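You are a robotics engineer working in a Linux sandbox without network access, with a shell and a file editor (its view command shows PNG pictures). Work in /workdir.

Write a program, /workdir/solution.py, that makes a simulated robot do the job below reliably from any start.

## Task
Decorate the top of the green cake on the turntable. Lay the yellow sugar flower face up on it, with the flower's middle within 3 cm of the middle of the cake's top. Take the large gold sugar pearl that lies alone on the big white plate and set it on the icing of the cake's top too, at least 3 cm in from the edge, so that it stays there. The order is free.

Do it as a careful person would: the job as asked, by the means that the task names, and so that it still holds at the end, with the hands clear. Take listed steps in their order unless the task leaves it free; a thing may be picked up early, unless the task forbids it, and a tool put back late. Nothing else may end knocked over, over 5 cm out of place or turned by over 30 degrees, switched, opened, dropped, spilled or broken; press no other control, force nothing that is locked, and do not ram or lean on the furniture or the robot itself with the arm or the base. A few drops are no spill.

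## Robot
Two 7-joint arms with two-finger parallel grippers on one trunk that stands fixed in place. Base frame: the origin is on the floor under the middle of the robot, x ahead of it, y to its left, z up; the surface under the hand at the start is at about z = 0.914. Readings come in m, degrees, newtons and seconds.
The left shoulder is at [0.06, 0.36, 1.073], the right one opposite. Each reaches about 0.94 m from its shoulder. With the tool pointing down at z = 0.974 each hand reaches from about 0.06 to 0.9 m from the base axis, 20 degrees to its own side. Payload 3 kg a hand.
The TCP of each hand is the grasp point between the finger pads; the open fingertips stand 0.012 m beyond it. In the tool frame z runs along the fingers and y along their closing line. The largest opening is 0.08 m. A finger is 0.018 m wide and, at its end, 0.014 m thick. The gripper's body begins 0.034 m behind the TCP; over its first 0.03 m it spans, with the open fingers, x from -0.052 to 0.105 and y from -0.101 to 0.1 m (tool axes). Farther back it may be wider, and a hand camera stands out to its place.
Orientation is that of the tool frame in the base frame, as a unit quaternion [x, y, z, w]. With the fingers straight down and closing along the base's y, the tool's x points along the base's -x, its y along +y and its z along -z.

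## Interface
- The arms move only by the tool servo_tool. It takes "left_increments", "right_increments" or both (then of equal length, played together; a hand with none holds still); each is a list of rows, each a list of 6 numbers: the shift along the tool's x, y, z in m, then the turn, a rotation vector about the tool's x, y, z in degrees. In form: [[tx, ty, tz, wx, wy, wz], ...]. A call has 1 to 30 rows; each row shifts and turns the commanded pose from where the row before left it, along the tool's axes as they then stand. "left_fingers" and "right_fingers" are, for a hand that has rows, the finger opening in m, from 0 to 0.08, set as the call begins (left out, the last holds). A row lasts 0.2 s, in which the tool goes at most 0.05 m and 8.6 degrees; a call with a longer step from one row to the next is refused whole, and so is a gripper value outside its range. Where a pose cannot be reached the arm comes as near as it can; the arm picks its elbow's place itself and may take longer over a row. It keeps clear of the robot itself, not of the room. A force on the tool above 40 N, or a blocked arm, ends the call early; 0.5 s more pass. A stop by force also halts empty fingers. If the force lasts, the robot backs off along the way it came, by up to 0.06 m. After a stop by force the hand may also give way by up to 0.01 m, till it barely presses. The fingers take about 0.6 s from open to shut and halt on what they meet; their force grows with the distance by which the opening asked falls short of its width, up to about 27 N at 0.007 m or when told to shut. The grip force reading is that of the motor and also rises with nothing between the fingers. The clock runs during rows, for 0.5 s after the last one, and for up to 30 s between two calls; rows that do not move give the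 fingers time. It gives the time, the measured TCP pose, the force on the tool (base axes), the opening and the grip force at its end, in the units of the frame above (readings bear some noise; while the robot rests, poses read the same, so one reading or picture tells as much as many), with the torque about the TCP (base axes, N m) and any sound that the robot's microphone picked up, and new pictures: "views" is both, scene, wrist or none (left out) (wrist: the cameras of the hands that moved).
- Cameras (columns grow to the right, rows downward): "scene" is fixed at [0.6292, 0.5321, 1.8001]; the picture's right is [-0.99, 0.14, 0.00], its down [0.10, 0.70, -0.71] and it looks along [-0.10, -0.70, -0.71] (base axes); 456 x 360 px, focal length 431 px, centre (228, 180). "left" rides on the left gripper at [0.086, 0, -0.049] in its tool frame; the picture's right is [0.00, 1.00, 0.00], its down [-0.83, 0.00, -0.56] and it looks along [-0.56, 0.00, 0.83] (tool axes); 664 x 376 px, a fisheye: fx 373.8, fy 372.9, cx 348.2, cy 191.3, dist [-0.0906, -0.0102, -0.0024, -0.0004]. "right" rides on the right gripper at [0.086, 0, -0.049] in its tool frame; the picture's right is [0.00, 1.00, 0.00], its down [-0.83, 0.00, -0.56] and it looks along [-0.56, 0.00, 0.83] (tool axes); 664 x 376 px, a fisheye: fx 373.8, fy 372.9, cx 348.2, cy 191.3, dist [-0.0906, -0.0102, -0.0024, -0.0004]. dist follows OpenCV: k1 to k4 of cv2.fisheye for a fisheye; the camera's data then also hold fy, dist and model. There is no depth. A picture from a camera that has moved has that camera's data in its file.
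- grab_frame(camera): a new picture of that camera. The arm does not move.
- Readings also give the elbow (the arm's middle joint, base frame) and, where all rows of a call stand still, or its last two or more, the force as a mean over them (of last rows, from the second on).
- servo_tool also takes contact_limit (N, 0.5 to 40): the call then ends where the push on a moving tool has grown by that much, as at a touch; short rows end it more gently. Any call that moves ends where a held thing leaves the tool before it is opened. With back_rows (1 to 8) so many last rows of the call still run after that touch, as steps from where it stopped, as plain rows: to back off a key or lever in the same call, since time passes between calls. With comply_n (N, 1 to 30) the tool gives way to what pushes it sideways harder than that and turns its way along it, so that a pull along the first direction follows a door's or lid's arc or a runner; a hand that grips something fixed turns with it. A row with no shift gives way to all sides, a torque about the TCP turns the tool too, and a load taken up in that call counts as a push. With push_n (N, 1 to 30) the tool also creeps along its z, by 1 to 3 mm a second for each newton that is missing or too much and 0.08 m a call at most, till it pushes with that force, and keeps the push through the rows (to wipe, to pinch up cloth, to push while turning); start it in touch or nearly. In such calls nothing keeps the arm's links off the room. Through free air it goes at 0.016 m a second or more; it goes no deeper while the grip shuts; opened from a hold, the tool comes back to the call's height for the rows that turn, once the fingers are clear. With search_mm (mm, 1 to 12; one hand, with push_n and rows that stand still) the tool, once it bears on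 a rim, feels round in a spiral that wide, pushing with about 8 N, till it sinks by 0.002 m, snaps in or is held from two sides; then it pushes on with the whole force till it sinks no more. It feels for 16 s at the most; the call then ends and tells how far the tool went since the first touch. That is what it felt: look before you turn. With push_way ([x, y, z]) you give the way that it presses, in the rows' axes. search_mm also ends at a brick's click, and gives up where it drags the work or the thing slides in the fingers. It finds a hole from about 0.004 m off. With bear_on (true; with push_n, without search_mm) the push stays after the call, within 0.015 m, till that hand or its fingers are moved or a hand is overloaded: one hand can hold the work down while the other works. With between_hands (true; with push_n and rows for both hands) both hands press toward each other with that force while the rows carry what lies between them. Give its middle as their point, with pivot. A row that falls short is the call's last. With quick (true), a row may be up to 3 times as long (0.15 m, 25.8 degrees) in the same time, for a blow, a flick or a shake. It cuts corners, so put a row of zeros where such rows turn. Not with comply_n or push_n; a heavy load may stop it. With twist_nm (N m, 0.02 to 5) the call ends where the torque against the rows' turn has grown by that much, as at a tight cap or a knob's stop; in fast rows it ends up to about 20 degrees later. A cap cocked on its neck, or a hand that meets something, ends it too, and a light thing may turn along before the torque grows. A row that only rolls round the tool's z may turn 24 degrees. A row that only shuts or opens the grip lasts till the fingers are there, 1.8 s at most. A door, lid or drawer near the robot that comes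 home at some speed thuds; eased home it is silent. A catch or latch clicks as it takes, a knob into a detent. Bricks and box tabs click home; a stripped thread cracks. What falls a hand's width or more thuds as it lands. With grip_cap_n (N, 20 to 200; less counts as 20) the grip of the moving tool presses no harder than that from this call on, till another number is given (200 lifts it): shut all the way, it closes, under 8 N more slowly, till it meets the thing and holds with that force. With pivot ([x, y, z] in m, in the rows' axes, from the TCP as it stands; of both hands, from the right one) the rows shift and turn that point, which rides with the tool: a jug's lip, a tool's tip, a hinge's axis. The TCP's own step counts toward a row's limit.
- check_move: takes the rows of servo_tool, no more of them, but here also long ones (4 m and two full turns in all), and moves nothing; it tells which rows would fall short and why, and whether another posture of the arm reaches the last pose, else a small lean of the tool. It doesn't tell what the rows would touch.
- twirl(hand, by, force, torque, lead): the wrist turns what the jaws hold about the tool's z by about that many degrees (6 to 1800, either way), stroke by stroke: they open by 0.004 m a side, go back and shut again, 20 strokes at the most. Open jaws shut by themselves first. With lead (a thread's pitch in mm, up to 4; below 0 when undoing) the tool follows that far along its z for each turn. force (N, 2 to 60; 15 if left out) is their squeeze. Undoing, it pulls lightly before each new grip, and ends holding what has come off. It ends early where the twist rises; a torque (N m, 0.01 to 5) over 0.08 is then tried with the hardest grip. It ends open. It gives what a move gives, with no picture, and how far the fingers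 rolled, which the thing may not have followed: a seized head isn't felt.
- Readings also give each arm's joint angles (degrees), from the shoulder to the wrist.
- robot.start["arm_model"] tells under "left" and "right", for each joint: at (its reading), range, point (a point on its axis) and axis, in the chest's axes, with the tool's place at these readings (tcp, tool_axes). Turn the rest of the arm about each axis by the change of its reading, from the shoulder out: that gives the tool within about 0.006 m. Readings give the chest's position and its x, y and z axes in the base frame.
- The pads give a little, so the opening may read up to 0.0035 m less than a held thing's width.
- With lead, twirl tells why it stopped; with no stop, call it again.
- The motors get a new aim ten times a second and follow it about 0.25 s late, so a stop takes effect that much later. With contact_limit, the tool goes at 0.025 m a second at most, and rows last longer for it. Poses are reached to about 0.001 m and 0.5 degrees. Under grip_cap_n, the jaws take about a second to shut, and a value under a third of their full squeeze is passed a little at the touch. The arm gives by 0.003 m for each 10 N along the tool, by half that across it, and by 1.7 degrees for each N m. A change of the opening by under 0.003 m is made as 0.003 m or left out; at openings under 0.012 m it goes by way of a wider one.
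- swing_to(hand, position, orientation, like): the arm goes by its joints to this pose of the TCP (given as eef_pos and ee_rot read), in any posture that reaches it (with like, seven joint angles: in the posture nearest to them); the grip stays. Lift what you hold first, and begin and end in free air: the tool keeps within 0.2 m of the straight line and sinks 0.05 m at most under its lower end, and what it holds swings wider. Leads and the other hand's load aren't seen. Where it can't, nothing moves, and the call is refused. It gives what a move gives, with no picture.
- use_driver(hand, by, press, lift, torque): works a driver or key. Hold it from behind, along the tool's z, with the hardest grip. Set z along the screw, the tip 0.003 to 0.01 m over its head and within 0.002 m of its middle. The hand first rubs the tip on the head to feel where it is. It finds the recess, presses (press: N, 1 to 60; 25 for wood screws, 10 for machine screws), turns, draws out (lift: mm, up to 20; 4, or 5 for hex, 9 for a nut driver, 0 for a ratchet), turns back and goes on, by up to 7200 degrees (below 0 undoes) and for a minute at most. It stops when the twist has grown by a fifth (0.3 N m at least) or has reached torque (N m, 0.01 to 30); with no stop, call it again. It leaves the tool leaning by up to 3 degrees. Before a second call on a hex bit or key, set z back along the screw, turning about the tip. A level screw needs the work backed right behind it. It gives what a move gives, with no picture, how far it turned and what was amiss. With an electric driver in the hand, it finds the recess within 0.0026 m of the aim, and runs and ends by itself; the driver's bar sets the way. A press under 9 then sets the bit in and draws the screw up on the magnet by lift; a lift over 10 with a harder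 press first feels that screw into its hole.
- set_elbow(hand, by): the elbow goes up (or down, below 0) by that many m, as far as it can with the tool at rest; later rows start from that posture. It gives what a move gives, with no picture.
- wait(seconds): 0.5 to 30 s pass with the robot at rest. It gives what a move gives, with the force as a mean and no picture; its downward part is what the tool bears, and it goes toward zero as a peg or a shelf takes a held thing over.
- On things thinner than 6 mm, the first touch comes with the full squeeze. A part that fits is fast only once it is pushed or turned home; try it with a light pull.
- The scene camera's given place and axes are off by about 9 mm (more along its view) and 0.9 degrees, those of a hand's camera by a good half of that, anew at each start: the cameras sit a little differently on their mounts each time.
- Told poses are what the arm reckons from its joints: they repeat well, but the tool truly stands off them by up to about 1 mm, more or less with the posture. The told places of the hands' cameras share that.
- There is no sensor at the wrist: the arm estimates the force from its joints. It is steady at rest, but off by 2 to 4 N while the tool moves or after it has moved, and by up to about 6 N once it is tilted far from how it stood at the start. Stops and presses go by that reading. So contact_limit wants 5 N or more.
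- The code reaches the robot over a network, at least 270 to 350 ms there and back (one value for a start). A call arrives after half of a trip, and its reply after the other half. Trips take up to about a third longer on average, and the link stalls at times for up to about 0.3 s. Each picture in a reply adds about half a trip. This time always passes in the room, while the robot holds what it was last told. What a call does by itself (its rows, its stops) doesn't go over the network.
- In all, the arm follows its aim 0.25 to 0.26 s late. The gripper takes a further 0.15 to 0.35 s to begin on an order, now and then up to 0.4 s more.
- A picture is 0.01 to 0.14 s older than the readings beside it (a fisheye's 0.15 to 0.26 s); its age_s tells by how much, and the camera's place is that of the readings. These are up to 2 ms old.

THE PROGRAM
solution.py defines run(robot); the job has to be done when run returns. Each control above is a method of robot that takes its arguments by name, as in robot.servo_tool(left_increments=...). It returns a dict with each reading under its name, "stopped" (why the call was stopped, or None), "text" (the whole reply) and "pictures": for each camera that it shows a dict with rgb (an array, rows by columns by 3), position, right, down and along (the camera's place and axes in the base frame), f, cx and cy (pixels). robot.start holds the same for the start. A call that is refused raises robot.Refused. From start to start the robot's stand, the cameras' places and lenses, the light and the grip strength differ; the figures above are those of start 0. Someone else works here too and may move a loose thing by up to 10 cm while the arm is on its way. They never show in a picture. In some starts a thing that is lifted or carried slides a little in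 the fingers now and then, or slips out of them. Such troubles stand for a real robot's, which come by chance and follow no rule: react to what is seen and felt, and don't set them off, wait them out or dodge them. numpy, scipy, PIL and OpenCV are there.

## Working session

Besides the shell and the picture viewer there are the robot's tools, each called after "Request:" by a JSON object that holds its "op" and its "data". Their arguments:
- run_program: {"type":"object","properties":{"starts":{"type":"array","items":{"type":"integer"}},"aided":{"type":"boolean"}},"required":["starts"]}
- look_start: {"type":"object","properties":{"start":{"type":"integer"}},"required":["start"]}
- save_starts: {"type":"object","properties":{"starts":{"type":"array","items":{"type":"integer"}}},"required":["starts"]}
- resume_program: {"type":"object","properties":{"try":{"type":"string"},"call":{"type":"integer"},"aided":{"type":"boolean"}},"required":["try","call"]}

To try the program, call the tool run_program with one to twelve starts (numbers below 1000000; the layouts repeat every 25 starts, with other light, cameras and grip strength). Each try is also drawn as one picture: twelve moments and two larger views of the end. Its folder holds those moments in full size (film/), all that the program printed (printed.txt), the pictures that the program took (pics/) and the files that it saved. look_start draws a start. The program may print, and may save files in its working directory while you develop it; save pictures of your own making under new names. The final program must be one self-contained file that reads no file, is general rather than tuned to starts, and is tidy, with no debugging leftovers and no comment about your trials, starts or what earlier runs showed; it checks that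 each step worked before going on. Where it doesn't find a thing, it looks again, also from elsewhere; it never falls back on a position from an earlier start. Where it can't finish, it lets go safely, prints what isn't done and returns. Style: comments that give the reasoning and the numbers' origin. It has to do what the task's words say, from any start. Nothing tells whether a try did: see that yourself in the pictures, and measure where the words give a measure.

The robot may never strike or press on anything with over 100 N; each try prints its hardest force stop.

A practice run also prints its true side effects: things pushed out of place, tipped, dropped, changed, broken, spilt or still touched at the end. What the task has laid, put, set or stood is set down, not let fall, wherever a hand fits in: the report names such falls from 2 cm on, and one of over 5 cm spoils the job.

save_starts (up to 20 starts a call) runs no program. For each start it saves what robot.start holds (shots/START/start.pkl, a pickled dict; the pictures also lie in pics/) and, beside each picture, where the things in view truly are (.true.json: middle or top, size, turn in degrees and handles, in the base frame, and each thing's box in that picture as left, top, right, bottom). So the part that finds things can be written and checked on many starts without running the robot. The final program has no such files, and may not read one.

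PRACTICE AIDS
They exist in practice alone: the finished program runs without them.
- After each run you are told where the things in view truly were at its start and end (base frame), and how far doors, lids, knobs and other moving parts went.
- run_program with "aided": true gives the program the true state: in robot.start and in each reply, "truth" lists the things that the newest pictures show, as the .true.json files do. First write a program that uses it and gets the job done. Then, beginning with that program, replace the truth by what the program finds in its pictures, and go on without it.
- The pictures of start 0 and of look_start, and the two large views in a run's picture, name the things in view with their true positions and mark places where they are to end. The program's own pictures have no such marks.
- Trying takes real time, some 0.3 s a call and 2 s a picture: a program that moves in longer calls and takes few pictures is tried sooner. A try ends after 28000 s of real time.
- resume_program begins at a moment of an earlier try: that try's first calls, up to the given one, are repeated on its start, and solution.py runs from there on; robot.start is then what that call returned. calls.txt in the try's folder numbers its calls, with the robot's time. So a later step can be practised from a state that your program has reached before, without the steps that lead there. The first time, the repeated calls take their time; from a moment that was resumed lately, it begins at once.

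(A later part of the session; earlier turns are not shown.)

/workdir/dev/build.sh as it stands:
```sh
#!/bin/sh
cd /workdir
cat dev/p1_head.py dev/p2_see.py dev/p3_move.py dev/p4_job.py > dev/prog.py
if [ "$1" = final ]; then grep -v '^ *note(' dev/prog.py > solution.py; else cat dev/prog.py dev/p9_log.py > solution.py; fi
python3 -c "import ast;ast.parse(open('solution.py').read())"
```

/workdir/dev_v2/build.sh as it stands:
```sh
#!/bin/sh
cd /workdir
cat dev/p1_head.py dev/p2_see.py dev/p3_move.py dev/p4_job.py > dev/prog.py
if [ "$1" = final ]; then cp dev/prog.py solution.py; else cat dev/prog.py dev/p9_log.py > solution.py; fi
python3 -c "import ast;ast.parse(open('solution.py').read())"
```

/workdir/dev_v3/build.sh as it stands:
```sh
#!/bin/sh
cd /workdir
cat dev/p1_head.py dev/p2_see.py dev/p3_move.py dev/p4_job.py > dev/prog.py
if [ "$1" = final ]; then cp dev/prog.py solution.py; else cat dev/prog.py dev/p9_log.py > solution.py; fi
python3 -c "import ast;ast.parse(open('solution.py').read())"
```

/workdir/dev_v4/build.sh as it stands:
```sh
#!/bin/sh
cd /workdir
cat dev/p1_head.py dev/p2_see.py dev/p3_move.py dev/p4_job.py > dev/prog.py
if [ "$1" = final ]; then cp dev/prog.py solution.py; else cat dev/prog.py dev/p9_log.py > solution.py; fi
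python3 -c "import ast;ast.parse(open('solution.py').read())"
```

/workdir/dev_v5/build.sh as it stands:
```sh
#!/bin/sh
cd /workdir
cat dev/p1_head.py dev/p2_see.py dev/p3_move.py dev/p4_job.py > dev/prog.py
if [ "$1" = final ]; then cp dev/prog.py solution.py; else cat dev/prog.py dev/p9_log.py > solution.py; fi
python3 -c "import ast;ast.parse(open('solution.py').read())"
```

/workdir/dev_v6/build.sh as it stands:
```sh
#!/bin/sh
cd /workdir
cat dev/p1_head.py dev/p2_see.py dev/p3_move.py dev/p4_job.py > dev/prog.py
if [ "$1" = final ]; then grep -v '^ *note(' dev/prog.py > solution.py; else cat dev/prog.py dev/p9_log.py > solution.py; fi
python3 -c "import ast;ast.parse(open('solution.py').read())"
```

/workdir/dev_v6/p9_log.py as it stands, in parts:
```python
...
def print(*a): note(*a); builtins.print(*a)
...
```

```bash
cd /workdir && cat runs/034_start43/printed.txt; cut -c1-170 runs/034_start43/calls.txt; for r in 035 036 037; do echo == $r; cat runs/${r}_start43/printed.txt | head -20; cat runs/${r}_start43/solution.py | head -30; done
```

```text
Done: the flower and the pearl lie on the cake.
1 3.8 s servo_tool
2 4.2 s check_move
3 7.7 s servo_tool
4 8.1 s grab_frame
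5 8.7 s check_move
6 11.8 s servo_tool
7 12.1 s grab_frame
8 12.7 s check_move
9 15.2 s servo_tool
10 15.5 s grab_frame
11 16.1 s check_move
12 18.5 s servo_tool
13 18.9 s grab_frame
14 19.4 s check_move
15 22.1 s servo_tool
16 22.5 s grab_frame
17 23.0 s check_move
18 25.3 s servo_tool
19 25.7 s grab_frame
20 26.2 s check_move
21 29.7 s servo_tool
22 30.1 s grab_frame
23 30.6 s check_move
24 32.5 s servo_tool
25 32.9 s grab_frame
26 33.4 s check_move
27 37.3 s servo_tool
28 37.7 s grab_frame
29 38.2 s check_move
30 40.5 s servo_tool
31 40.9 s grab_frame
32 41.6 s check_move
33 43.3 s servo_tool
34 43.6 s grab_frame
35 46.5 s servo_tool
36 47.8 s servo_tool
37 49.0 s servo_tool
38 50.3 s servo_tool
39 51.6 s servo_tool
40 52.9 s servo_tool
41 54.1 s servo_tool
42 55.4 s servo_tool
43 56.6 s servo_tool
44 58.0 s servo_tool
45 59.2 s servo_tool
46 59.6 s grab_frame
47 61.0 s servo_tool
48 62.1 s servo_tool
49 63.2 s servo_tool
50 64.3 s servo_tool
51 65.3 s servo_tool
52 67.6 s servo_tool
53 70.5 s servo_tool
54 74.3 s servo_tool
55 74.6 s grab_frame
56 75.2 s check_move
57 78.5 s servo_tool
58 80.0 s servo_tool
59 81.2 s servo_tool
60 82.5 s servo_tool
61 83.8 s servo_tool
62 85.0 s servo_tool
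63 86.4 s servo_tool
64 87.6 s servo_tool
65 88.9 s servo_tool
66 90.2 s servo_tool
67 91.8 s servo_tool
68 92.9 s servo_tool
69 94.8 s servo_tool
70 95.1 s check_move
71 96.8 s servo_tool
72 97.1 s grab_frame
73 97.7 s check_move
74 100.4 s servo_tool
75 100.7 s grab_frame
76 101.3 s check_move
77 103.4 s servo_tool
78 103.8 s grab_frame
79 104.5 s check_move
80 106.4 s servo_tool
81 106.7 s grab_frame
82 109.6 s servo_tool
83 110.8 s servo_tool
84 112.2 s servo_tool
85 113.4 s servo_tool
86 114.7 s servo_tool
87 116.0 s servo_tool
88 117.3 s servo_tool
89 118.6 s servo_tool
90 119.9 s servo_tool
91 121.2 s servo_tool
92 122.5 s servo_tool
93 123.7 s servo_tool
94 124.1 s grab_frame
95 125.9 s servo_tool
96 127.0 s servo_tool
97 128.1 s servo_tool
98 129.1 s servo_tool
99 130.2 s servo_tool
100 132.2 s servo_tool
101 134.9 s servo_tool
102 137.0 s servo_tool
103 137.3 s grab_frame
104 137.9 s check_move
105 141.3 s servo_tool
106 142.8 s servo_tool
107 144.0 s servo_tool
108 145.3 s servo_tool
109 146.6 s servo_tool
110 147.8 s servo_tool
111 149.1 s servo_tool
112 150.3 s servo_tool
113 151.6 s servo_tool
114 152.8 s servo_tool
115 154.1 s servo_tool
116 155.4 s servo_tool
117 156.7 s servo_tool
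118 158.3 s servo_tool
119 159.4 s servo_tool
120 161.3 s servo_tool
121 161.6 s check_move
122 163.5 s servo_tool
123 163.8 s grab_frame
124 166.9 s wait
125 167.2 s check_move
126 168.3 s servo_tool
127 168.7 s grab_frame
128 171.5 s servo_tool
== 035
None {'right_eef_pos': [0.5108, 0.06, 0.935], 'right_ee_rot': [-0.283, 0.951, 0.033, 0.118], 'right_ft_force': [0.6, -1.3, -1.2], 'right_wrist_torque': [0.01, 0.04, 0.06], 'right_width': 0.0339, 'right_grasp_force': 0.0, 'right_elbow': [0.1869, -0.2489, 1.3532]}
def run(robot):
    print(robot.start.get("stopped"), {k: v for k, v in robot.start.items() if k.startswith("right_") and "joint" not in k})
== 036
None {'right_eef_pos': [0.5107, 0.0599, 0.9353], 'right_ee_rot': [-0.283, 0.951, 0.033, 0.118], 'right_ft_force': [0.7, -1.2, -1.2], 'right_mean force': [0.66, -1.3, -1.14], 'right_wrist_torque': [0.0, 0.05, 0.06], 'right_width': 0.0129, 'right_grasp_force': 9.4, 'right_elbow': [0.187, -0.249, 1.353]}
def run(robot):
    print(robot.start.get("stopped"), {k: v for k, v in robot.start.items() if k.startswith("right_") and "joint" not in k})
== 037
None {'right_eef_pos': [0.5402, -0.15, 0.9297], 'right_ee_rot': [-0.002, 0.985, 0.0, 0.175], 'right_ft_force': [0.5, -2.1, -0.3], 'right_mean force': [0.42, -2.06, -0.35], 'right_wrist_torque': [0.17, 0.09, -0.06], 'right_width': 0.03, 'right_grasp_force': 4.5, 'right_elbow': [0.157, -0.319, 1.382]}
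def run(robot):
    print(robot.start.get("stopped"), {k: v for k, v in robot.start.items() if k.startswith("right_") and "joint" not in k})
```

```bash
cd /workdir && sh dev/build.sh && tail -5 solution.py && python3 - <<'E'
import glob,re
for d in sorted(glob.glob('/workdir/runs/034_*')):
    L=[l.split() for l in open(d+'/calls.txt')]
    t=[float(l[1]) for l in L]
    print(d[-7:],len(L),t[-1])
E
```

```text
        return call
def run(robot):
    spy = _Spy(robot)
    try: _run(spy)
    finally: pickle.dump(spy.log, open('log.pkl', 'wb'))
start43 128 171.5
start44 147 190.9
start45 143 182.1
start46 147 195.4
start47 153 190.0
start48 132 170.4
start49 134 173.8
start50 138 188.0
start51 131 175.2
start52 129 174.7
start53 123 160.2
start54 122 157.3
```

Request:
{"op": "run_program", "data": {"starts": [43], "aided": true}}

```text
start 43: the program ran to its end; ended at 174 s after 133 calls; force stops 0; side effects: none; picture: runs/038_start43/film.png
truly, at the start (base frame, m): yellow sugar flower middle [0.54, -0.15, 0.918], turned -90.0 degrees; cake top top [0.835, -0.197, 1.197], turned -90.0 degrees; large gold pearl middle [0.51, 0.06, 0.927], turned -90.0 degrees
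truly, at the end (base frame, m): yellow sugar flower middle [0.826, -0.201, 1.201], turned -90.0 degrees; cake top top [0.835, -0.197, 1.197], turned -90.0 degrees; large gold pearl middle [0.799, -0.157, 1.204], turned -123.0 degrees
truly, parts that move: wide black brush bristles turns from 0 (shut) to 55 (open) degrees: 0.4 at the start, 0.4 to 0.4 on the way, 0.4 at the end; turntable platter turns from 0 (shut) to 360 (open) degrees: 0 at the start, 0 to 0.3 on the way, 0.3 at the end; wooden paint brush bristles turns from 0 (shut) to 55 (open) degrees: 0.3 at the start, 0.3 to 0.3 on the way, 0.3 at the end; top tool cabinet drawer slides from 0 (shut) to 475 (open) mm: 0 at the start, 0 to 0 on the way, 0 at the end; fine red brush bristles turns from 0 (shut) to 55 (open) degrees: 0.3 at the start, 0.3 to 0.3 on the way, 0.3 at the end; third wall cupboard cupboard door turns from 0 (shut) to 94 (open) degrees: 0 at the start, 0 to 0 on the way, 0 at the end
Done: the flower and the pearl lie on the cake.
```

```bash
cd /workdir && grep -n -i "stop\|early\|touch" runs/038_start43/log.txt | cut -c1-260 | head; cat > solution.py <<'E'
def run(robot):
    print(robot.start.get("stopped"), robot.start.get("text", "")[:900])
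E
```

```text
39:touch 0.3 [0.2, 0.2, -0.8, -0.9, -0.6, -0.7, -0.8, 1.4]
63:touch 5.8 [1.6, 1.7, 1.9, 2.8, 3.7]
92:touch -0.1 [0.5, 0.5, 0.4, 0.9, 0.9, 0.8, 0.4, 0.2, 0.6, 3.2]
124:touch 0.6 [-0.2, -0.2, -0.2, 0.9, 0.4, 0.4, 0.6, -0.3, -0.4, -0.4, 0.1, 2.0]
```

Request:
{"op": "resume_program", "data": {"try": "034_start43", "call": 126, "aided": true}}

```text
start 43: the program ran to its end; ended at 168 s after 0 calls; force stops 0; side effects: none; picture: runs/039_start43/film.png
truly, at the start (base frame, m): yellow sugar flower middle [0.54, -0.15, 0.918], turned -90.0 degrees; cake top top [0.835, -0.197, 1.197], turned -90.0 degrees; large gold pearl middle [0.51, 0.06, 0.927], turned -90.0 degrees
truly, at the end (base frame, m): yellow sugar flower middle [0.827, -0.201, 1.201], turned -90.0 degrees; cake top top [0.835, -0.197, 1.197], turned -90.0 degrees; large gold pearl middle [0.798, -0.158, 1.204], turned -123.0 degrees; green cake middle [0.835, -0.197, 1.122], turned -90.0 degrees; cake board middle [0.832, -0.199, 1.045], turned -90.0 degrees; turntable platter middle [0.831, -0.205, 1.037], turned to 0.0 degrees (shut 0.0, open 360.0); cake turntable middle [0.831, -0.205, 0.968], turned -90.0 degrees; third wall cupboard cupboard door middle [0.83, -0.189, 1.746], turned to 0.0 degrees (shut 0.0, open 94.0); small paint bowl middle [0.678, -0.021, 0.937], turned -90.0 degrees; pink icing comb middle [0.63, -0.3, 0.915], turned -90.0 degrees
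truly, parts that move: turntable platter turns from 0 (shut) to 360 (open) degrees: 0 at the start, 0 to 0 on the way, 0 at the end; wooden paint brush bristles turns from 0 (shut) to 55 (open) degrees: 0.3 at the start, 0.3 to 0.3 on the way, 0.3 at the end; wide black brush bristles turns from 0 (shut) to 55 (open) degrees: 0.4 at the start, 0.4 to 0.4 on the way, 0.4 at the end; third wall cupboard cupboard door turns from 0 (shut) to 94 (open) degrees: 0 at the start, 0 to 0 on the way, 0 at the end
None clock: 167.8
left_eef_pos: [0.3603, 0.6607, 1.1499]
left_ee_rot: [-0.001, 1.0, 0.0, 0.0]
left_ft_force: [-0.9, 1.3, -0.8]
left_wrist_torque: [-0.05, -0.08, -0.01]
left_width: 0.08
left_grasp_force: 0.1
left_joint angles: [10.3, -36.3, -44.8, 130.5, -25.2, 78.3, -22.8]
left_elbow: [-0.0669, 0.442, 1.3621]
right_eef_pos: [0.7129, -0.196, 1.3321]
right_ee_rot: [0.001, 0.983, -0.002, 0.185]
right_ft_force: [0.9, -2.6, 1.1]
right_wrist_torque: [0.17, 0.16, 0.14]
right_width: 0.0441
right_grasp_force: 0.0
right_joint angles: [22.6, 12.4, -8.3, 70.5, -3.9, 76.7, 15.1]
right_elbow: [0.2009, -0.3139, 1.3642]
right joints allow a turn about the tool's z of: [100.0, -220.0]
chest position: [-0.0002, -0.0001, 1.073]
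chest axes: [[1.0, 0.0, 0.0001], [0.0, 1.0, 0.0001], [-0.0001, -0.0001, 1.0]]
```

```bash
cd /workdir && python3 - <<'E'
import glob
for d in sorted(glob.glob('runs/034_*'))+['runs/038_start43']:
    L=[l.split() for l in open(d+'/calls.txt')]
    t=[0]+[float(l[1]) for l in L]
    print(d[-11:], ' '.join((f"{t[i+1]-t[i]:.1f}" if l[3]=='servo_tool' else {'grab_frame':'|P|','check_move':'c','wait':'W'}[l[3]]) for i,l in enumerate(L) if i>=30))
    print()
E
```

```text
034_start43 |P| c 1.7 |P| 2.9 1.3 1.2 1.3 1.3 1.3 1.2 1.3 1.2 1.4 1.2 |P| 1.4 1.1 1.1 1.1 1.0 2.3 2.9 3.8 |P| c 3.3 1.5 1.2 1.3 1.3 1.2 1.4 1.2 1.3 1.3 1.6 1.1 1.9 c 1.7 |P| c 2.7 |P| c 2.1 |P| c 1.9 |P| 2.9 1.2 1.4 1.2 1.3 1.3 1.3 1.3 1.3 1.3 1.3 1.2 |P| 1.8 1.1 1.1 1.0 1.1 2.0 2.7 2.1 |P| c 3.4 1.5 1.2 1.3 1.3 1.2 1.3 1.2 1.3 1.2 1.3 1.3 1.3 1.6 1.1 1.9 c 1.9 |P| W c 1.1 |P| 2.8

034_start44 |P| c 1.7 |P| 2.6 1.2 1.3 1.2 1.3 1.2 1.3 1.2 1.4 1.4 1.2 |P| 1.6 1.0 1.1 1.0 1.1 2.0 2.7 3.0 |P| c 3.3 1.4 1.3 1.2 1.3 1.2 1.3 1.3 1.2 1.3 1.2 1.3 1.2 1.3 1.2 1.3 1.7 1.0 1.8 c 1.7 |P| c 2.8 |P| c 2.3 |P| c 2.1 |P| 1.5 1.0 2.3 c 2.1 |P| c 2.4 |P| c 1.9 |P| 2.8 1.3 1.3 1.4 1.3 1.3 1.3 1.3 1.2 1.3 1.2 1.3 |P| 1.6 1.1 1.0 1.1 1.0 2.3 2.7 1.9 |P| c 3.5 1.6 1.2 1.2 1.3 1.2 1.3 1.3 1.3 1.3 1.2 1.2 1.3 1.3 1.4 1.0 1.9 c 2.6 |P| W c 1.1 |P| 2.5

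034_start45 |P| c 1.8 |P| 2.4 1.3 1.2 1.3 1.2 1.2 1.3 1.2 1.3 1.2 1.3 1.2 1.2 |P| 1.8 1.1 1.0 1.1 1.0 2.0 2.7 3.2 |P| c 3.2 1.4 1.3 1.3 1.2 1.3 1.2 1.2 1.3 1.2 1.3 1.6 1.1 1.8 c 1.7 |P| c 2.8 |P| c 2.4 |P| c 1.6 |P| 1.4 1.1 2.2 c 2.4 |P| c 2.1 |P| c 1.7 |P| 3.1 1.2 1.3 1.2 1.2 1.3 1.2 1.3 1.2 1.3 |P| 1.9 1.0 1.1 1.0 1.0 2.1 2.7 2.1 |P| c 3.7 1.4 1.3 1.2 1.2 1.3 1.2 1.3 1.2 1.3 1.2 1.3 1.2 1.3 1.2 1.6 1.1 1.8 c 1.9 |P| W c 1.1 |P| 2.4

034_start46 |P| c 1.8 |P| 2.6 1.3 1.3 1.4 1.3 1.3 1.3 1.2 1.3 1.4 1.3 1.2 1.3 1.3 1.3 |P| 1.7 1.1 1.1 1.1 1.1 2.0 2.8 3.2 |P| c 3.3 1.5 1.3 1.3 1.4 1.2 1.4 1.3 1.2 1.3 1.3 1.2 1.3 1.8 1.0 1.9 c 1.7 |P| c 2.8 |P| c 2.2 |P| c 2.1 |P| 1.6 1.1 2.2 c 2.2 |P| c 2.1 |P| c 1.8 |P| 2.9 1.3 1.3 1.3 1.3 1.3 1.4 1.2 1.3 1.3 1.3 1.3 |P| 1.9 1.2 1.0 1.1 1.2 2.3 2.7 2.5 |P| c 3.5 1.5 1.3 1.3 1.3 1.3 1.3 1.2 1.4 1.3 1.2 1.3 1.3 1.7 1.1 1.8 c 1.9 |P| W c 1.1 |P| 3.3

034_start47 |P| c 1.7 |P| 2.6 1.2 1.2 1.2 1.3 1.2 1.2 1.2 1.2 1.2 1.2 1.3 |P| 1.5 1.1 1.0 1.0 1.0 2.2 2.7 3.0 |P| c c c 3.2 1.5 1.2 1.2 1.2 1.2 1.2 1.2 1.2 1.2 1.3 1.2 1.2 1.2 1.2 1.2 1.2 1.2 1.3 1.6 1.0 1.8 c 1.7 |P| c 2.6 |P| c 2.3 |P| c 2.1 |P| 1.6 1.0 2.2 c 2.2 |P| c 2.3 |P| c 1.9 |P| 2.9 1.2 1.2 1.2 1.2 1.2 1.2 1.2 1.2 1.2 1.3 1.2 |P| 1.6 1.0 1.0 1.0 1.0 2.3 2.6 1.6 |P| c 3.4 1.4 1.2 1.2 1.2 1.2 1.3 1.2 1.2 1.2 1.2 1.2 1.2 1.2 1.6 1.1 1.7 c 1.8 |P| W c 1.0 |P| 3.4

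034_start48 |P| c 2.2 |P| 2.4 1.3 1.2 1.2 1.3 1.2 1.3 1.2 1.3 1.2 1.3 1.3 |P| 1.6 1.1 1.0 1.1 1.0 2.0 2.7 3.1 |P| c 3.2 1.5 1.2 1.3 1.2 1.3 1.2 1.3 1.2 1.3 1.2 1.3 1.3 1.6 1.0 1.9 c 1.8 |P| c 2.7 |P| c 2.1 |P| c 2.0 |P| 2.9 1.3 1.2 1.2 1.3 1.3 1.2 1.2 1.3 1.3 1.2 1.2 1.3 |P| 1.6 1.0 1.1 1.0 1.0 2.4 2.6 2.0 |P| c 3.4 1.4 1.3 1.3 1.3 1.3 1.3 1.2 1.4 1.3 1.2 1.3 1.6 1.1 1.8 c 2.0 |P| W c 1.1 |P| 2.7

034_start49 |P| c 1.6 |P| 2.5 1.2 1.3 1.2 1.3 1.3 1.2 1.3 1.2 1.3 1.2 1.3 |P| 1.6 1.0 1.1 1.0 1.1 2.1 2.6 3.1 |P| c 3.2 1.5 1.3 1.2 1.3 1.2 1.3 1.3 1.2 1.3 1.2 1.3 1.7 1.0 1.9 c 1.7 |P| c 2.7 |P| c 2.2 |P| c 1.7 |P| 3.1 1.3 1.2 1.3 1.2 1.3 1.3 1.2 1.3 1.2 |P| 1.9 1.1 1.0 1.1 1.0 2.1 2.7 2.1 |P| c 3.5 1.4 1.3 1.2 1.3 1.2 1.3 1.4 1.2 1.3 1.2 1.3 1.2 1.3 1.2 1.3 1.2 1.3 1.6 1.1 1.8 c 1.9 |P| W c 1.0 |P| 2.7

034_start50 |P| c 2.2 |P| 2.6 1.2 1.4 1.3 1.3 1.3 1.3 1.4 1.3 1.4 1.3 1.3 1.3 |P| 1.7 1.1 1.2 1.0 1.1 2.1 2.7 3.1 |P| c 3.3 1.5 1.3 1.4 1.2 1.4 1.4 1.3 1.4 1.3 1.3 1.3 1.3 1.3 1.7 1.1 2.0 c 1.8 |P| c 2.8 |P| c 2.3 |P| c 1.7 |P| 3.0 1.4 1.3 1.3 1.3 1.3 1.3 1.4 1.3 1.3 1.3 1.4 1.3 1.3 1.3 |P| 1.8 1.1 1.1 1.1 1.2 2.1 2.8 2.2 |P| c 3.5 1.5 1.3 1.3 1.4 1.2 1.4 1.3 1.3 1.3 1.3 1.4 1.3 1.3 1.7 1.2 1.9 c 1.9 |P| W c 1.2 |P| 3.0

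034_start51 |P| c 1.6 |P| 2.5 1.4 1.3 1.3 1.3 1.3 1.3 1.3 1.3 1.3 1.3 1.3 |P| 1.7 1.1 1.1 1.0 1.1 2.1 2.8 3.1 |P| c 3.3 1.5 1.3 1.3 1.2 1.4 1.2 1.3 1.8 1.1 2.0 c 1.8 |P| c 2.8 |P| c 2.3 |P| c 1.7 |P| 2.9 1.4 1.3 1.3 1.2 1.3 1.3 1.3 1.3 1.3 1.3 1.3 1.3 1.3 |P| 1.5 1.1 1.1 1.1 1.1 2.3 2.7 2.1 |P| c 3.5 1.5 1.5 1.3 1.3 1.3 1.3 1.3 1.3 1.3 1.3 1.3 1.2 1.3 1.4 1.7 1.0 2.0 c 2.0 |P| W c 1.2 |P| 3.3

034_start52 |P| c 1.7 |P| 2.7 1.3 1.3 1.3 1.3 1.3 1.3 1.4 1.2 1.4 1.3 1.3 |P| 1.7 1.1 1.1 1.2 1.0 2.2 2.9 3.1 |P| c c 3.3 1.6 1.3 1.3 1.3 1.3 1.3 1.3 1.7 1.1 2.0 c 1.7 |P| c 2.9 |P| c 2.3 |P| c 1.7 |P| 3.1 1.3 1.3 1.3 1.3 1.3 1.3 1.3 1.3 1.3 1.3 1.3 |P| 1.6 1.1 1.3 1.2 1.1 2.3 2.7 2.2 |P| c 3.5 1.5 1.3 1.2 1.3 1.3 1.3 1.3 1.3 1.3 1.3 1.3 1.3 1.3 1.5 1.1 2.0 c 1.9 |P| W c 1.1 |P| 3.8

034_start53 |P| c 1.7 |P| 2.6 1.2 1.3 1.4 1.2 1.2 1.4 1.2 1.3 1.2 1.2 1.3 |P| 1.6 1.1 1.0 1.1 1.0 2.1 2.7 3.1 |P| c 3.3 1.4 1.3 1.2 1.2 1.2 1.3 1.3 1.2 1.4 1.2 1.9 c 1.7 |P| c 2.7 |P| c 2.2 |P| c 1.8 |P| 3.0 1.3 1.2 1.3 1.2 1.3 1.3 1.3 |P| 1.5 1.1 1.0 1.1 1.0 2.4 2.7 2.0 |P| c 3.5 1.4 1.2 1.3 1.2 1.3 1.2 1.3 1.3 1.2 1.3 1.2 1.5 1.1 1.9 c 1.9 |P| W c 1.1 |P| 3.2

034_start54 |P| c 1.7 |P| 2.7 1.2 1.2 1.3 1.2 1.2 1.3 1.2 1.2 1.2 1.3 |P| 1.6 1.0 1.1 1.0 1.0 2.3 2.7 3.0 |P| c 3.2 1.4 1.2 1.2 1.3 1.2 1.3 1.2 1.2 1.3 1.7 1.1 1.8 c 1.6 |P| c 2.6 |P| c 2.1 |P| c 1.9 |P| 3.1 1.2 1.3 1.2 1.3 1.2 1.3 1.2 |P| 1.5 1.1 1.0 1.1 1.0 2.1 2.7 2.1 |P| c 3.4 1.6 1.2 1.2 1.3 1.2 1.3 1.3 1.3 1.2 1.3 1.6 1.0 1.9 c 1.9 |P| W c 1.0 |P| 2.8

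038_start43 |P| c 1.6 |P| 2.5 1.2 1.3 1.3 1.2 1.3 1.3 1.2 1.3 1.2 1.3 |P| 1.6 1.1 1.0 1.1 1.0 2.1 2.7 3.2 |P| c 3.3 1.4 1.3 1.3 1.2 1.2 1.3 1.3 1.3 1.2 1.7 1.1 1.8 c 1.8 |P| c 2.6 |P| c 2.1 |P| c 1.9 |P| 2.9 1.3 1.2 1.3 1.4 1.3 1.2 1.3 1.2 1.3 1.3 1.3 1.2 1.3 |P| 1.8 1.1 1.1 1.0 1.1 2.2 2.7 2.1 |P| c 3.6 1.5 1.2 1.3 1.3 1.2 1.3 1.2 1.3 1.2 1.3 1.2 1.3 1.2 1.2 1.3 1.6 1.2 1.8 c 1.8 |P| W c 1.1 |P| 2.8
```

Request:
{"op": "resume_program", "data": {"try": "034_start43", "call": 35, "aided": true}}

```text
start 43: the program ran to its end; ended at 47 s after 0 calls; force stops 0; side effects: none; picture: runs/040_start43/film.png
truly, at the start (base frame, m): yellow sugar flower middle [0.54, -0.15, 0.918], turned -90.0 degrees; cake top top [0.835, -0.197, 1.197], turned -90.0 degrees; large gold pearl middle [0.51, 0.06, 0.927], turned -90.0 degrees
truly, at the end (base frame, m): yellow sugar flower middle [0.54, -0.15, 0.918], turned -90.0 degrees; cake top top [0.835, -0.197, 1.197], turned -90.0 degrees; large gold pearl middle [0.51, 0.06, 0.927], turned -90.0 degrees; side plate middle [0.51, 0.06, 0.924], turned -90.0 degrees; wide black brush bristles middle [0.62, 0.199, 0.92], turned to 0.4 degrees (shut 0.0, open 55.0); small paint bowl middle [0.678, -0.021, 0.937], turned -90.0 degrees; wide black brush middle [0.614, 0.288, 0.919], turned -86.0 degrees; fine red brush middle [0.656, 0.298, 0.917], turned -93.0 degrees; wooden paint brush middle [0.841, 0.114, 0.918], turned -156.0 degrees; rinsing glass middle [0.76, 0.3, 0.96], turned -90.0 degrees; pink icing comb middle [0.63, -0.3, 0.915], turned -90.0 degrees; top tool cabinet drawer middle [0.552, 0.435, 0.779], slid to 0.0 (shut 0.0, open 0.475); cake turntable middle [0.831, -0.205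, 0.968], turned -90.0 degrees; cake board middle [0.832, -0.199, 1.045], turned -90.0 degrees; turntable platter middle [0.831, -0.205, 1.037], turned to 0.0 degrees (shut 0.0, open 360.0)
truly, parts that move: wide black brush bristles turns from 0 (shut) to 55 (open) degrees: 0.4 at the start, 0.4 to 0.4 on the way, 0.4 at the end; turntable platter turns from 0 (shut) to 360 (open) degrees: 0 at the start, 0 to 0 on the way, 0 at the end; top tool cabinet drawer slides from 0 (shut) to 475 (open) mm: 0 at the start, 0 to 0 on the way, 0 at the end; third wall cupboard cupboard door turns from 0 (shut) to 94 (open) degrees: 0 at the start, 0 to 0 on the way, 0 at the end
None clock: 46.5
left_eef_pos: [0.3603, 0.6607, 1.1499]
left_ee_rot: [-0.001, 1.0, 0.0, 0.0]
left_ft_force: [0.9, 0.6, -1.7]
left_wrist_torque: [0.02, 0.18, -0.11]
left_width: 0.08
left_grasp_force: 0.1
left_joint angles: [10.4, -36.4, -44.9, 130.5, -25.3, 78.3, -22.7]
left_elbow: [-0.0679, 0.443, 1.3621]
right_eef_pos: [0.5108, 0.0601, 0.9383]
right_ee_rot: [-0.283, 0.951, 0.033, 0.118]
right_ft_force: [-0.1, -1.5, -1.4]
right_wrist_torque: [0.05, 0.03, 0.01]
right_width: 0.0339
right_grasp_force: 0.0
right_joint angles: [39.1, 16.2, 4.0, 122.8, -7.9, 27.5, 16.3]
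right_elbow: [0.1859, -0.2499, 1.3542]
right joints allow a turn about the tool's z of: [150.0, -260.0]
chest position: [-0.0002, -0.0, 1.073]
chest axes: [[1.0, 0.0, 0.0001], [0.0, 1.0, 0.0], [-0.0001, 0.0, 1.0]]
```

Request:
{"op": "resume_program", "data": {"try": "034_start43", "call": 58, "aided": true}}

```text
start 43: the program ran to its end; ended at 80 s after 0 calls; force stops 0; side effects: big pearl is still touched; picture: runs/041_start43/film.png
truly, at the start (base frame, m): yellow sugar flower middle [0.54, -0.15, 0.918], turned -90.0 degrees; cake top top [0.835, -0.197, 1.197], turned -90.0 degrees; large gold pearl middle [0.51, 0.06, 0.927], turned -90.0 degrees
truly, at the end (base frame, m): yellow sugar flower middle [0.54, -0.15, 0.918], turned -90.0 degrees; cake top top [0.835, -0.197, 1.197], turned -90.0 degrees; large gold pearl middle [0.798, -0.158, 1.208], turned -123.0 degrees; green cake middle [0.835, -0.197, 1.122], turned -90.0 degrees; cake board middle [0.832, -0.199, 1.045], turned -90.0 degrees; turntable platter middle [0.831, -0.205, 1.037], turned to 0.0 degrees (shut 0.0, open 360.0); cake turntable middle [0.831, -0.205, 0.968], turned -90.0 degrees; small paint bowl middle [0.678, -0.021, 0.937], turned -90.0 degrees; pink icing comb middle [0.63, -0.3, 0.915], turned -90.0 degrees; wooden paint brush bristles middle [0.762, 0.08, 0.918], turned to 0.3 degrees (shut 0.0, open 55.0); wooden paint brush middle [0.841, 0.114, 0.918], turned -156.0 degrees
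truly, parts that move: wide black brush bristles turns from 0 (shut) to 55 (open) degrees: 0.4 at the start, 0.4 to 0.4 on the way, 0.4 at the end; wooden paint brush bristles turns from 0 (shut) to 55 (open) degrees: 0.3 at the start, 0.3 to 0.3 on the way, 0.3 at the end; top tool cabinet drawer slides from 0 (shut) to 475 (open) mm: 0 at the start, 0 to 0 on the way, 0 at the end; turntable platter turns from 0 (shut) to 360 (open) degrees: 0 at the start, 0 to 0 on the way, 0 at the end
None clock: 80.0
left_eef_pos: [0.3604, 0.6608, 1.1498]
left_ee_rot: [-0.001, 1.0, 0.0, 0.0]
left_ft_force: [0.3, 2.1, -0.2]
left_wrist_torque: [-0.11, 0.03, -0.07]
left_width: 0.08
left_grasp_force: 0.1
left_joint angles: [10.4, -36.4, -44.8, 130.5, -25.3, 78.3, -22.7]
left_elbow: [-0.0669, 0.443, 1.3621]
right_eef_pos: [0.7977, -0.1575, 1.2172]
right_ee_rot: [0.002, 0.986, 0.0, 0.167]
right_ft_force: [0.6, -1.7, -0.2]
right_wrist_torque: [0.15, 0.13, 0.04]
right_width: 0.0129
right_grasp_force: 8.8
right_joint angles: [20.0, 30.7, -5.3, 59.4, -2.6, 71.6, 16.6]
right_elbow: [0.2809, -0.2879, 1.3032]
right joints allow a turn about the tool's z of: [110.0, -230.0]
chest position: [-0.0001, -0.0, 1.073]
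chest axes: [[1.0, 0.0, 0.0], [0.0, 1.0, 0.0], [0.0, 0.0, 1.0]]
```

Request:
{"op": "resume_program", "data": {"try": "034_start43", "call": 82, "aided": true}}

```text
start 43: the program ran to its end; ended at 110 s after 0 calls; force stops 0; side effects: none; picture: runs/042_start43/film.png
truly, at the start (base frame, m): yellow sugar flower middle [0.54, -0.15, 0.918], turned -90.0 degrees; cake top top [0.835, -0.197, 1.197], turned -90.0 degrees; large gold pearl middle [0.51, 0.06, 0.927], turned -90.0 degrees
truly, at the end (base frame, m): yellow sugar flower middle [0.54, -0.15, 0.918], turned -90.0 degrees; cake top top [0.835, -0.197, 1.197], turned -90.0 degrees; large gold pearl middle [0.798, -0.158, 1.204], turned -123.0 degrees; pink icing comb middle [0.63, -0.3, 0.915], turned -90.0 degrees; small paint bowl middle [0.678, -0.021, 0.937], turned -90.0 degrees; side plate middle [0.51, 0.06, 0.924], turned -90.0 degrees; cake turntable middle [0.831, -0.205, 0.968], turned -90.0 degrees; turntable platter middle [0.831, -0.205, 1.037], turned to -0.0 degrees (shut 0.0, open 360.0); cake board middle [0.832, -0.199, 1.045], turned -90.0 degrees; wooden paint brush bristles middle [0.762, 0.08, 0.918], turned to 0.3 degrees (shut 0.0, open 55.0); green cake middle [0.835, -0.197, 1.122], turned -90.0 degrees; wide black brush bristles middle [0.62, 0.199, 0.92], turned to 0.4 degrees (shut 0.0, open 55.0); wooden paint brush middle [0.841, 0.114, 0.918], turned -156.0 degrees; white pearl dish middle [0.665, -0.54, 0.924], turned -90.0 degrees; wide black brush middle [0.614, 0.288, 0.919], turned -86.0 degrees
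truly, parts that move: turntable platter turns from 0 (shut) to 360 (open) degrees: 0 at the start, 0 to 0 on the way, -0 at the end; wooden paint brush bristles turns from 0 (shut) to 55 (open) degrees: 0.3 at the start, 0.3 to 0.3 on the way, 0.3 at the end; third wall cupboard cupboard door turns from 0 (shut) to 94 (open) degrees: 0 at the start, 0 to 0 on the way, 0 at the end; wide black brush bristles turns from 0 (shut) to 55 (open) degrees: 0.4 at the start, 0.4 to 0.4 on the way, 0.4 at the end
None clock: 109.6
left_eef_pos: [0.3604, 0.6608, 1.1498]
left_ee_rot: [-0.001, 1.0, 0.0, 0.0]
left_ft_force: [1.0, 1.1, -0.1]
left_wrist_torque: [-0.02, 0.12, -0.07]
left_width: 0.08
left_grasp_force: 0.1
left_joint angles: [10.4, -36.3, -44.8, 130.5, -25.2, 78.3, -22.8]
left_elbow: [-0.0669, 0.442, 1.3621]
right_eef_pos: [0.5401, -0.1498, 0.9344]
right_ee_rot: [0.002, 0.985, 0.0, 0.175]
right_ft_force: [0.3, -2.0, 0.3]
right_wrist_torque: [0.04, 0.08, 0.13]
right_width: 0.0519
right_grasp_force: 0.0
right_joint angles: [25.1, 3.5, -2.8, 143.2, -27.4, 16.3, 47.8]
right_elbow: [0.1529, -0.3209, 1.3832]
right joints allow a turn about the tool's z of: [70.0, -250.0]
chest position: [-0.0001, -0.0, 1.073]
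chest axes: [[1.0, 0.0, 0.0], [0.0, 1.0, 0.0], [0.0, 0.0, 1.0]]
```

Request:
{"op": "resume_program", "data": {"try": "034_start43", "call": 106, "aided": true}}

```text
start 43: the program ran to its end; ended at 143 s after 0 calls; force stops 0; side effects: flower is still touched; picture: runs/043_start43/film.png
truly, at the start (base frame, m): yellow sugar flower middle [0.54, -0.15, 0.918], turned -90.0 degrees; cake top top [0.835, -0.197, 1.197], turned -90.0 degrees; large gold pearl middle [0.51, 0.06, 0.927], turned -90.0 degrees
truly, at the end (base frame, m): yellow sugar flower middle [0.826, -0.201, 1.207], turned -90.0 degrees; cake top top [0.835, -0.197, 1.197], turned -90.0 degrees; large gold pearl middle [0.798, -0.158, 1.204], turned -123.0 degrees; green cake middle [0.835, -0.197, 1.122], turned -90.0 degrees; cake board middle [0.832, -0.199, 1.045], turned -90.0 degrees; turntable platter middle [0.831, -0.205, 1.037], turned to 0.0 degrees (shut 0.0, open 360.0); cake turntable middle [0.831, -0.205, 0.968], turned -90.0 degrees; small paint bowl middle [0.678, -0.021, 0.937], turned -90.0 degrees; pink icing comb middle [0.63, -0.3, 0.915], turned -90.0 degrees; wooden paint brush bristles middle [0.762, 0.08, 0.918], turned to 0.3 degrees (shut 0.0, open 55.0); wooden paint brush middle [0.841, 0.114, 0.918], turned -156.0 degrees
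truly, parts that move: turntable platter turns from 0 (shut) to 360 (open) degrees: 0 at the start, 0 to 0 on the way, 0 at the end; wooden paint brush bristles turns from 0 (shut) to 55 (open) degrees: 0.3 at the start, 0.3 to 0.3 on the way, 0.3 at the end; wide black brush bristles turns from 0 (shut) to 55 (open) degrees: 0.4 at the start, 0.4 to 0.4 on the way, 0.4 at the end
None clock: 142.5
left_eef_pos: [0.3605, 0.6607, 1.1498]
left_ee_rot: [-0.001, 1.0, 0.0, 0.0]
left_ft_force: [-1.3, 0.4, -1.4]
left_wrist_torque: [-0.05, -0.19, -0.06]
left_width: 0.08
left_grasp_force: 0.1
left_joint angles: [10.3, -36.3, -44.8, 130.5, -25.2, 78.3, -22.8]
left_elbow: [-0.0669, 0.442, 1.3621]
right_eef_pos: [0.8255, -0.2006, 1.218]
right_ee_rot: [0.001, 0.973, -0.003, 0.233]
right_ft_force: [0.5, -1.9, 0.0]
right_wrist_torque: [0.09, 0.0, 0.1]
right_width: 0.03
right_grasp_force: 4.6
right_joint angles: [19.3, 28.5, -9.2, 66.3, -1.6, 59.2, 12.9]
right_elbow: [0.2739, -0.2989, 1.3122]
right joints allow a turn about the tool's z of: [110.0, -230.0]
chest position: [-0.0001, -0.0, 1.073]
chest axes: [[1.0, 0.0, 0.0], [0.0, 1.0, 0.0], [0.0, 0.0, 1.0]]
```

```bash
cd /workdir && cp final_v2.py solution.py && grep -il "stopp\|force on" runs/*/log.txt | head -50; echo; grep -i "stopp\|force on" runs/0[2-3]*/log.txt | cut -c1-330 | head -50; ls runs/*/log.txt | wc -l
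```

```text
runs/016_start3/log.txt
runs/018_start3/log.txt
runs/019_start1/log.txt
runs/019_start29/log.txt
runs/021_start10/log.txt
runs/021_start8/log.txt
runs/024_start9/log.txt
runs/025_start8/log.txt
runs/026_start17/log.txt
runs/032_start1/log.txt

runs/021_start10/log.txt:   .124 r t=151.2 [0.5344, -0.0721, 0.9449] F=[1.1, -1.4, 3.5] w=0.0517 g=0.0  ['stopped in row 9 (right hand): the force on the tool changed by as muc'] [ 56   7 -23 139  20  16 -26]
runs/021_start10/log.txt:   .140 r t=171.3 [0.5373, -0.0692, 0.9355] F=[0.8, -2.9, 0.6] w=0.0516 g=0.2  ['stopped in row 9 (right hand): the force on the tool changed by as muc'] [ 64  12 -30 130 -23  33  84]
runs/021_start10/log.txt:   .190 r t=239.6 [0.516, -0.0601, 0.9459] F=[-0.7, -1.5, 0.7] w=0.0524 g=0.0  ['stopped in row 8 (right hand): the force on the tool changed by as muc'] [ 68   6 -34 138  33  22 -53]
runs/021_start8/log.txt:   .165 r t=209.2 [0.5689, -0.1469, 0.9305] F=[1.0, -1.3, 0.7] w=0.0281 g=15.9 0.030399999999999996 ['stopped in row 1 (right hand): the held thing left the tool; the comma'] 
runs/024_start9/log.txt:   .211 r t=492.2 [0.5872, -0.0988, 0.9263] F=[3.7, 1.0, 0.4] w=0.0354 g=0.2 0.0314 ['stops so far: 1, the hardest at 40 N', 'stopped in row 1 (right hand): the force on the tool passed its limit '] 
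runs/025_start8/log.txt:   .245 r t=317.3 [0.4441, -0.1391, 0.9286] F=[-0.6, -0.6, 1.1] w=0.0437 g=0.1 0.044 ['stops so far: 1, the hardest at 40 N', 'stopped in row 1 (right hand): the force on the tool passed its limit '] 
runs/026_start17/log.txt:   .360 r t=463.5 [0.5404, -0.048, 0.9284] F=[-1.4, 1.1, 2.2] w=0.0347 g=0.1 0.0279 ['stops so far: 1, the hardest at 40 N', 'stopped in row 1 (right hand): the force on the tool passed its limit '] 
runs/032_start1/log.txt:   .94 r t=116.7 [0.435, 0.0919, 1.2019] F=[-1.0, 0.7, 0.1] w=0.0101 g=0.1  ['heard: thud', 'stopped in row 9 (right hand): the held thing left the tool; the comma'] [ 41  -4  10 108  -2  62  11]
runs/032_start1/log.txt:Setback: a move was cut short (stopped in row 9 (right hand): the held thing left the tool; the commanded pose is now the measured one).
102
```

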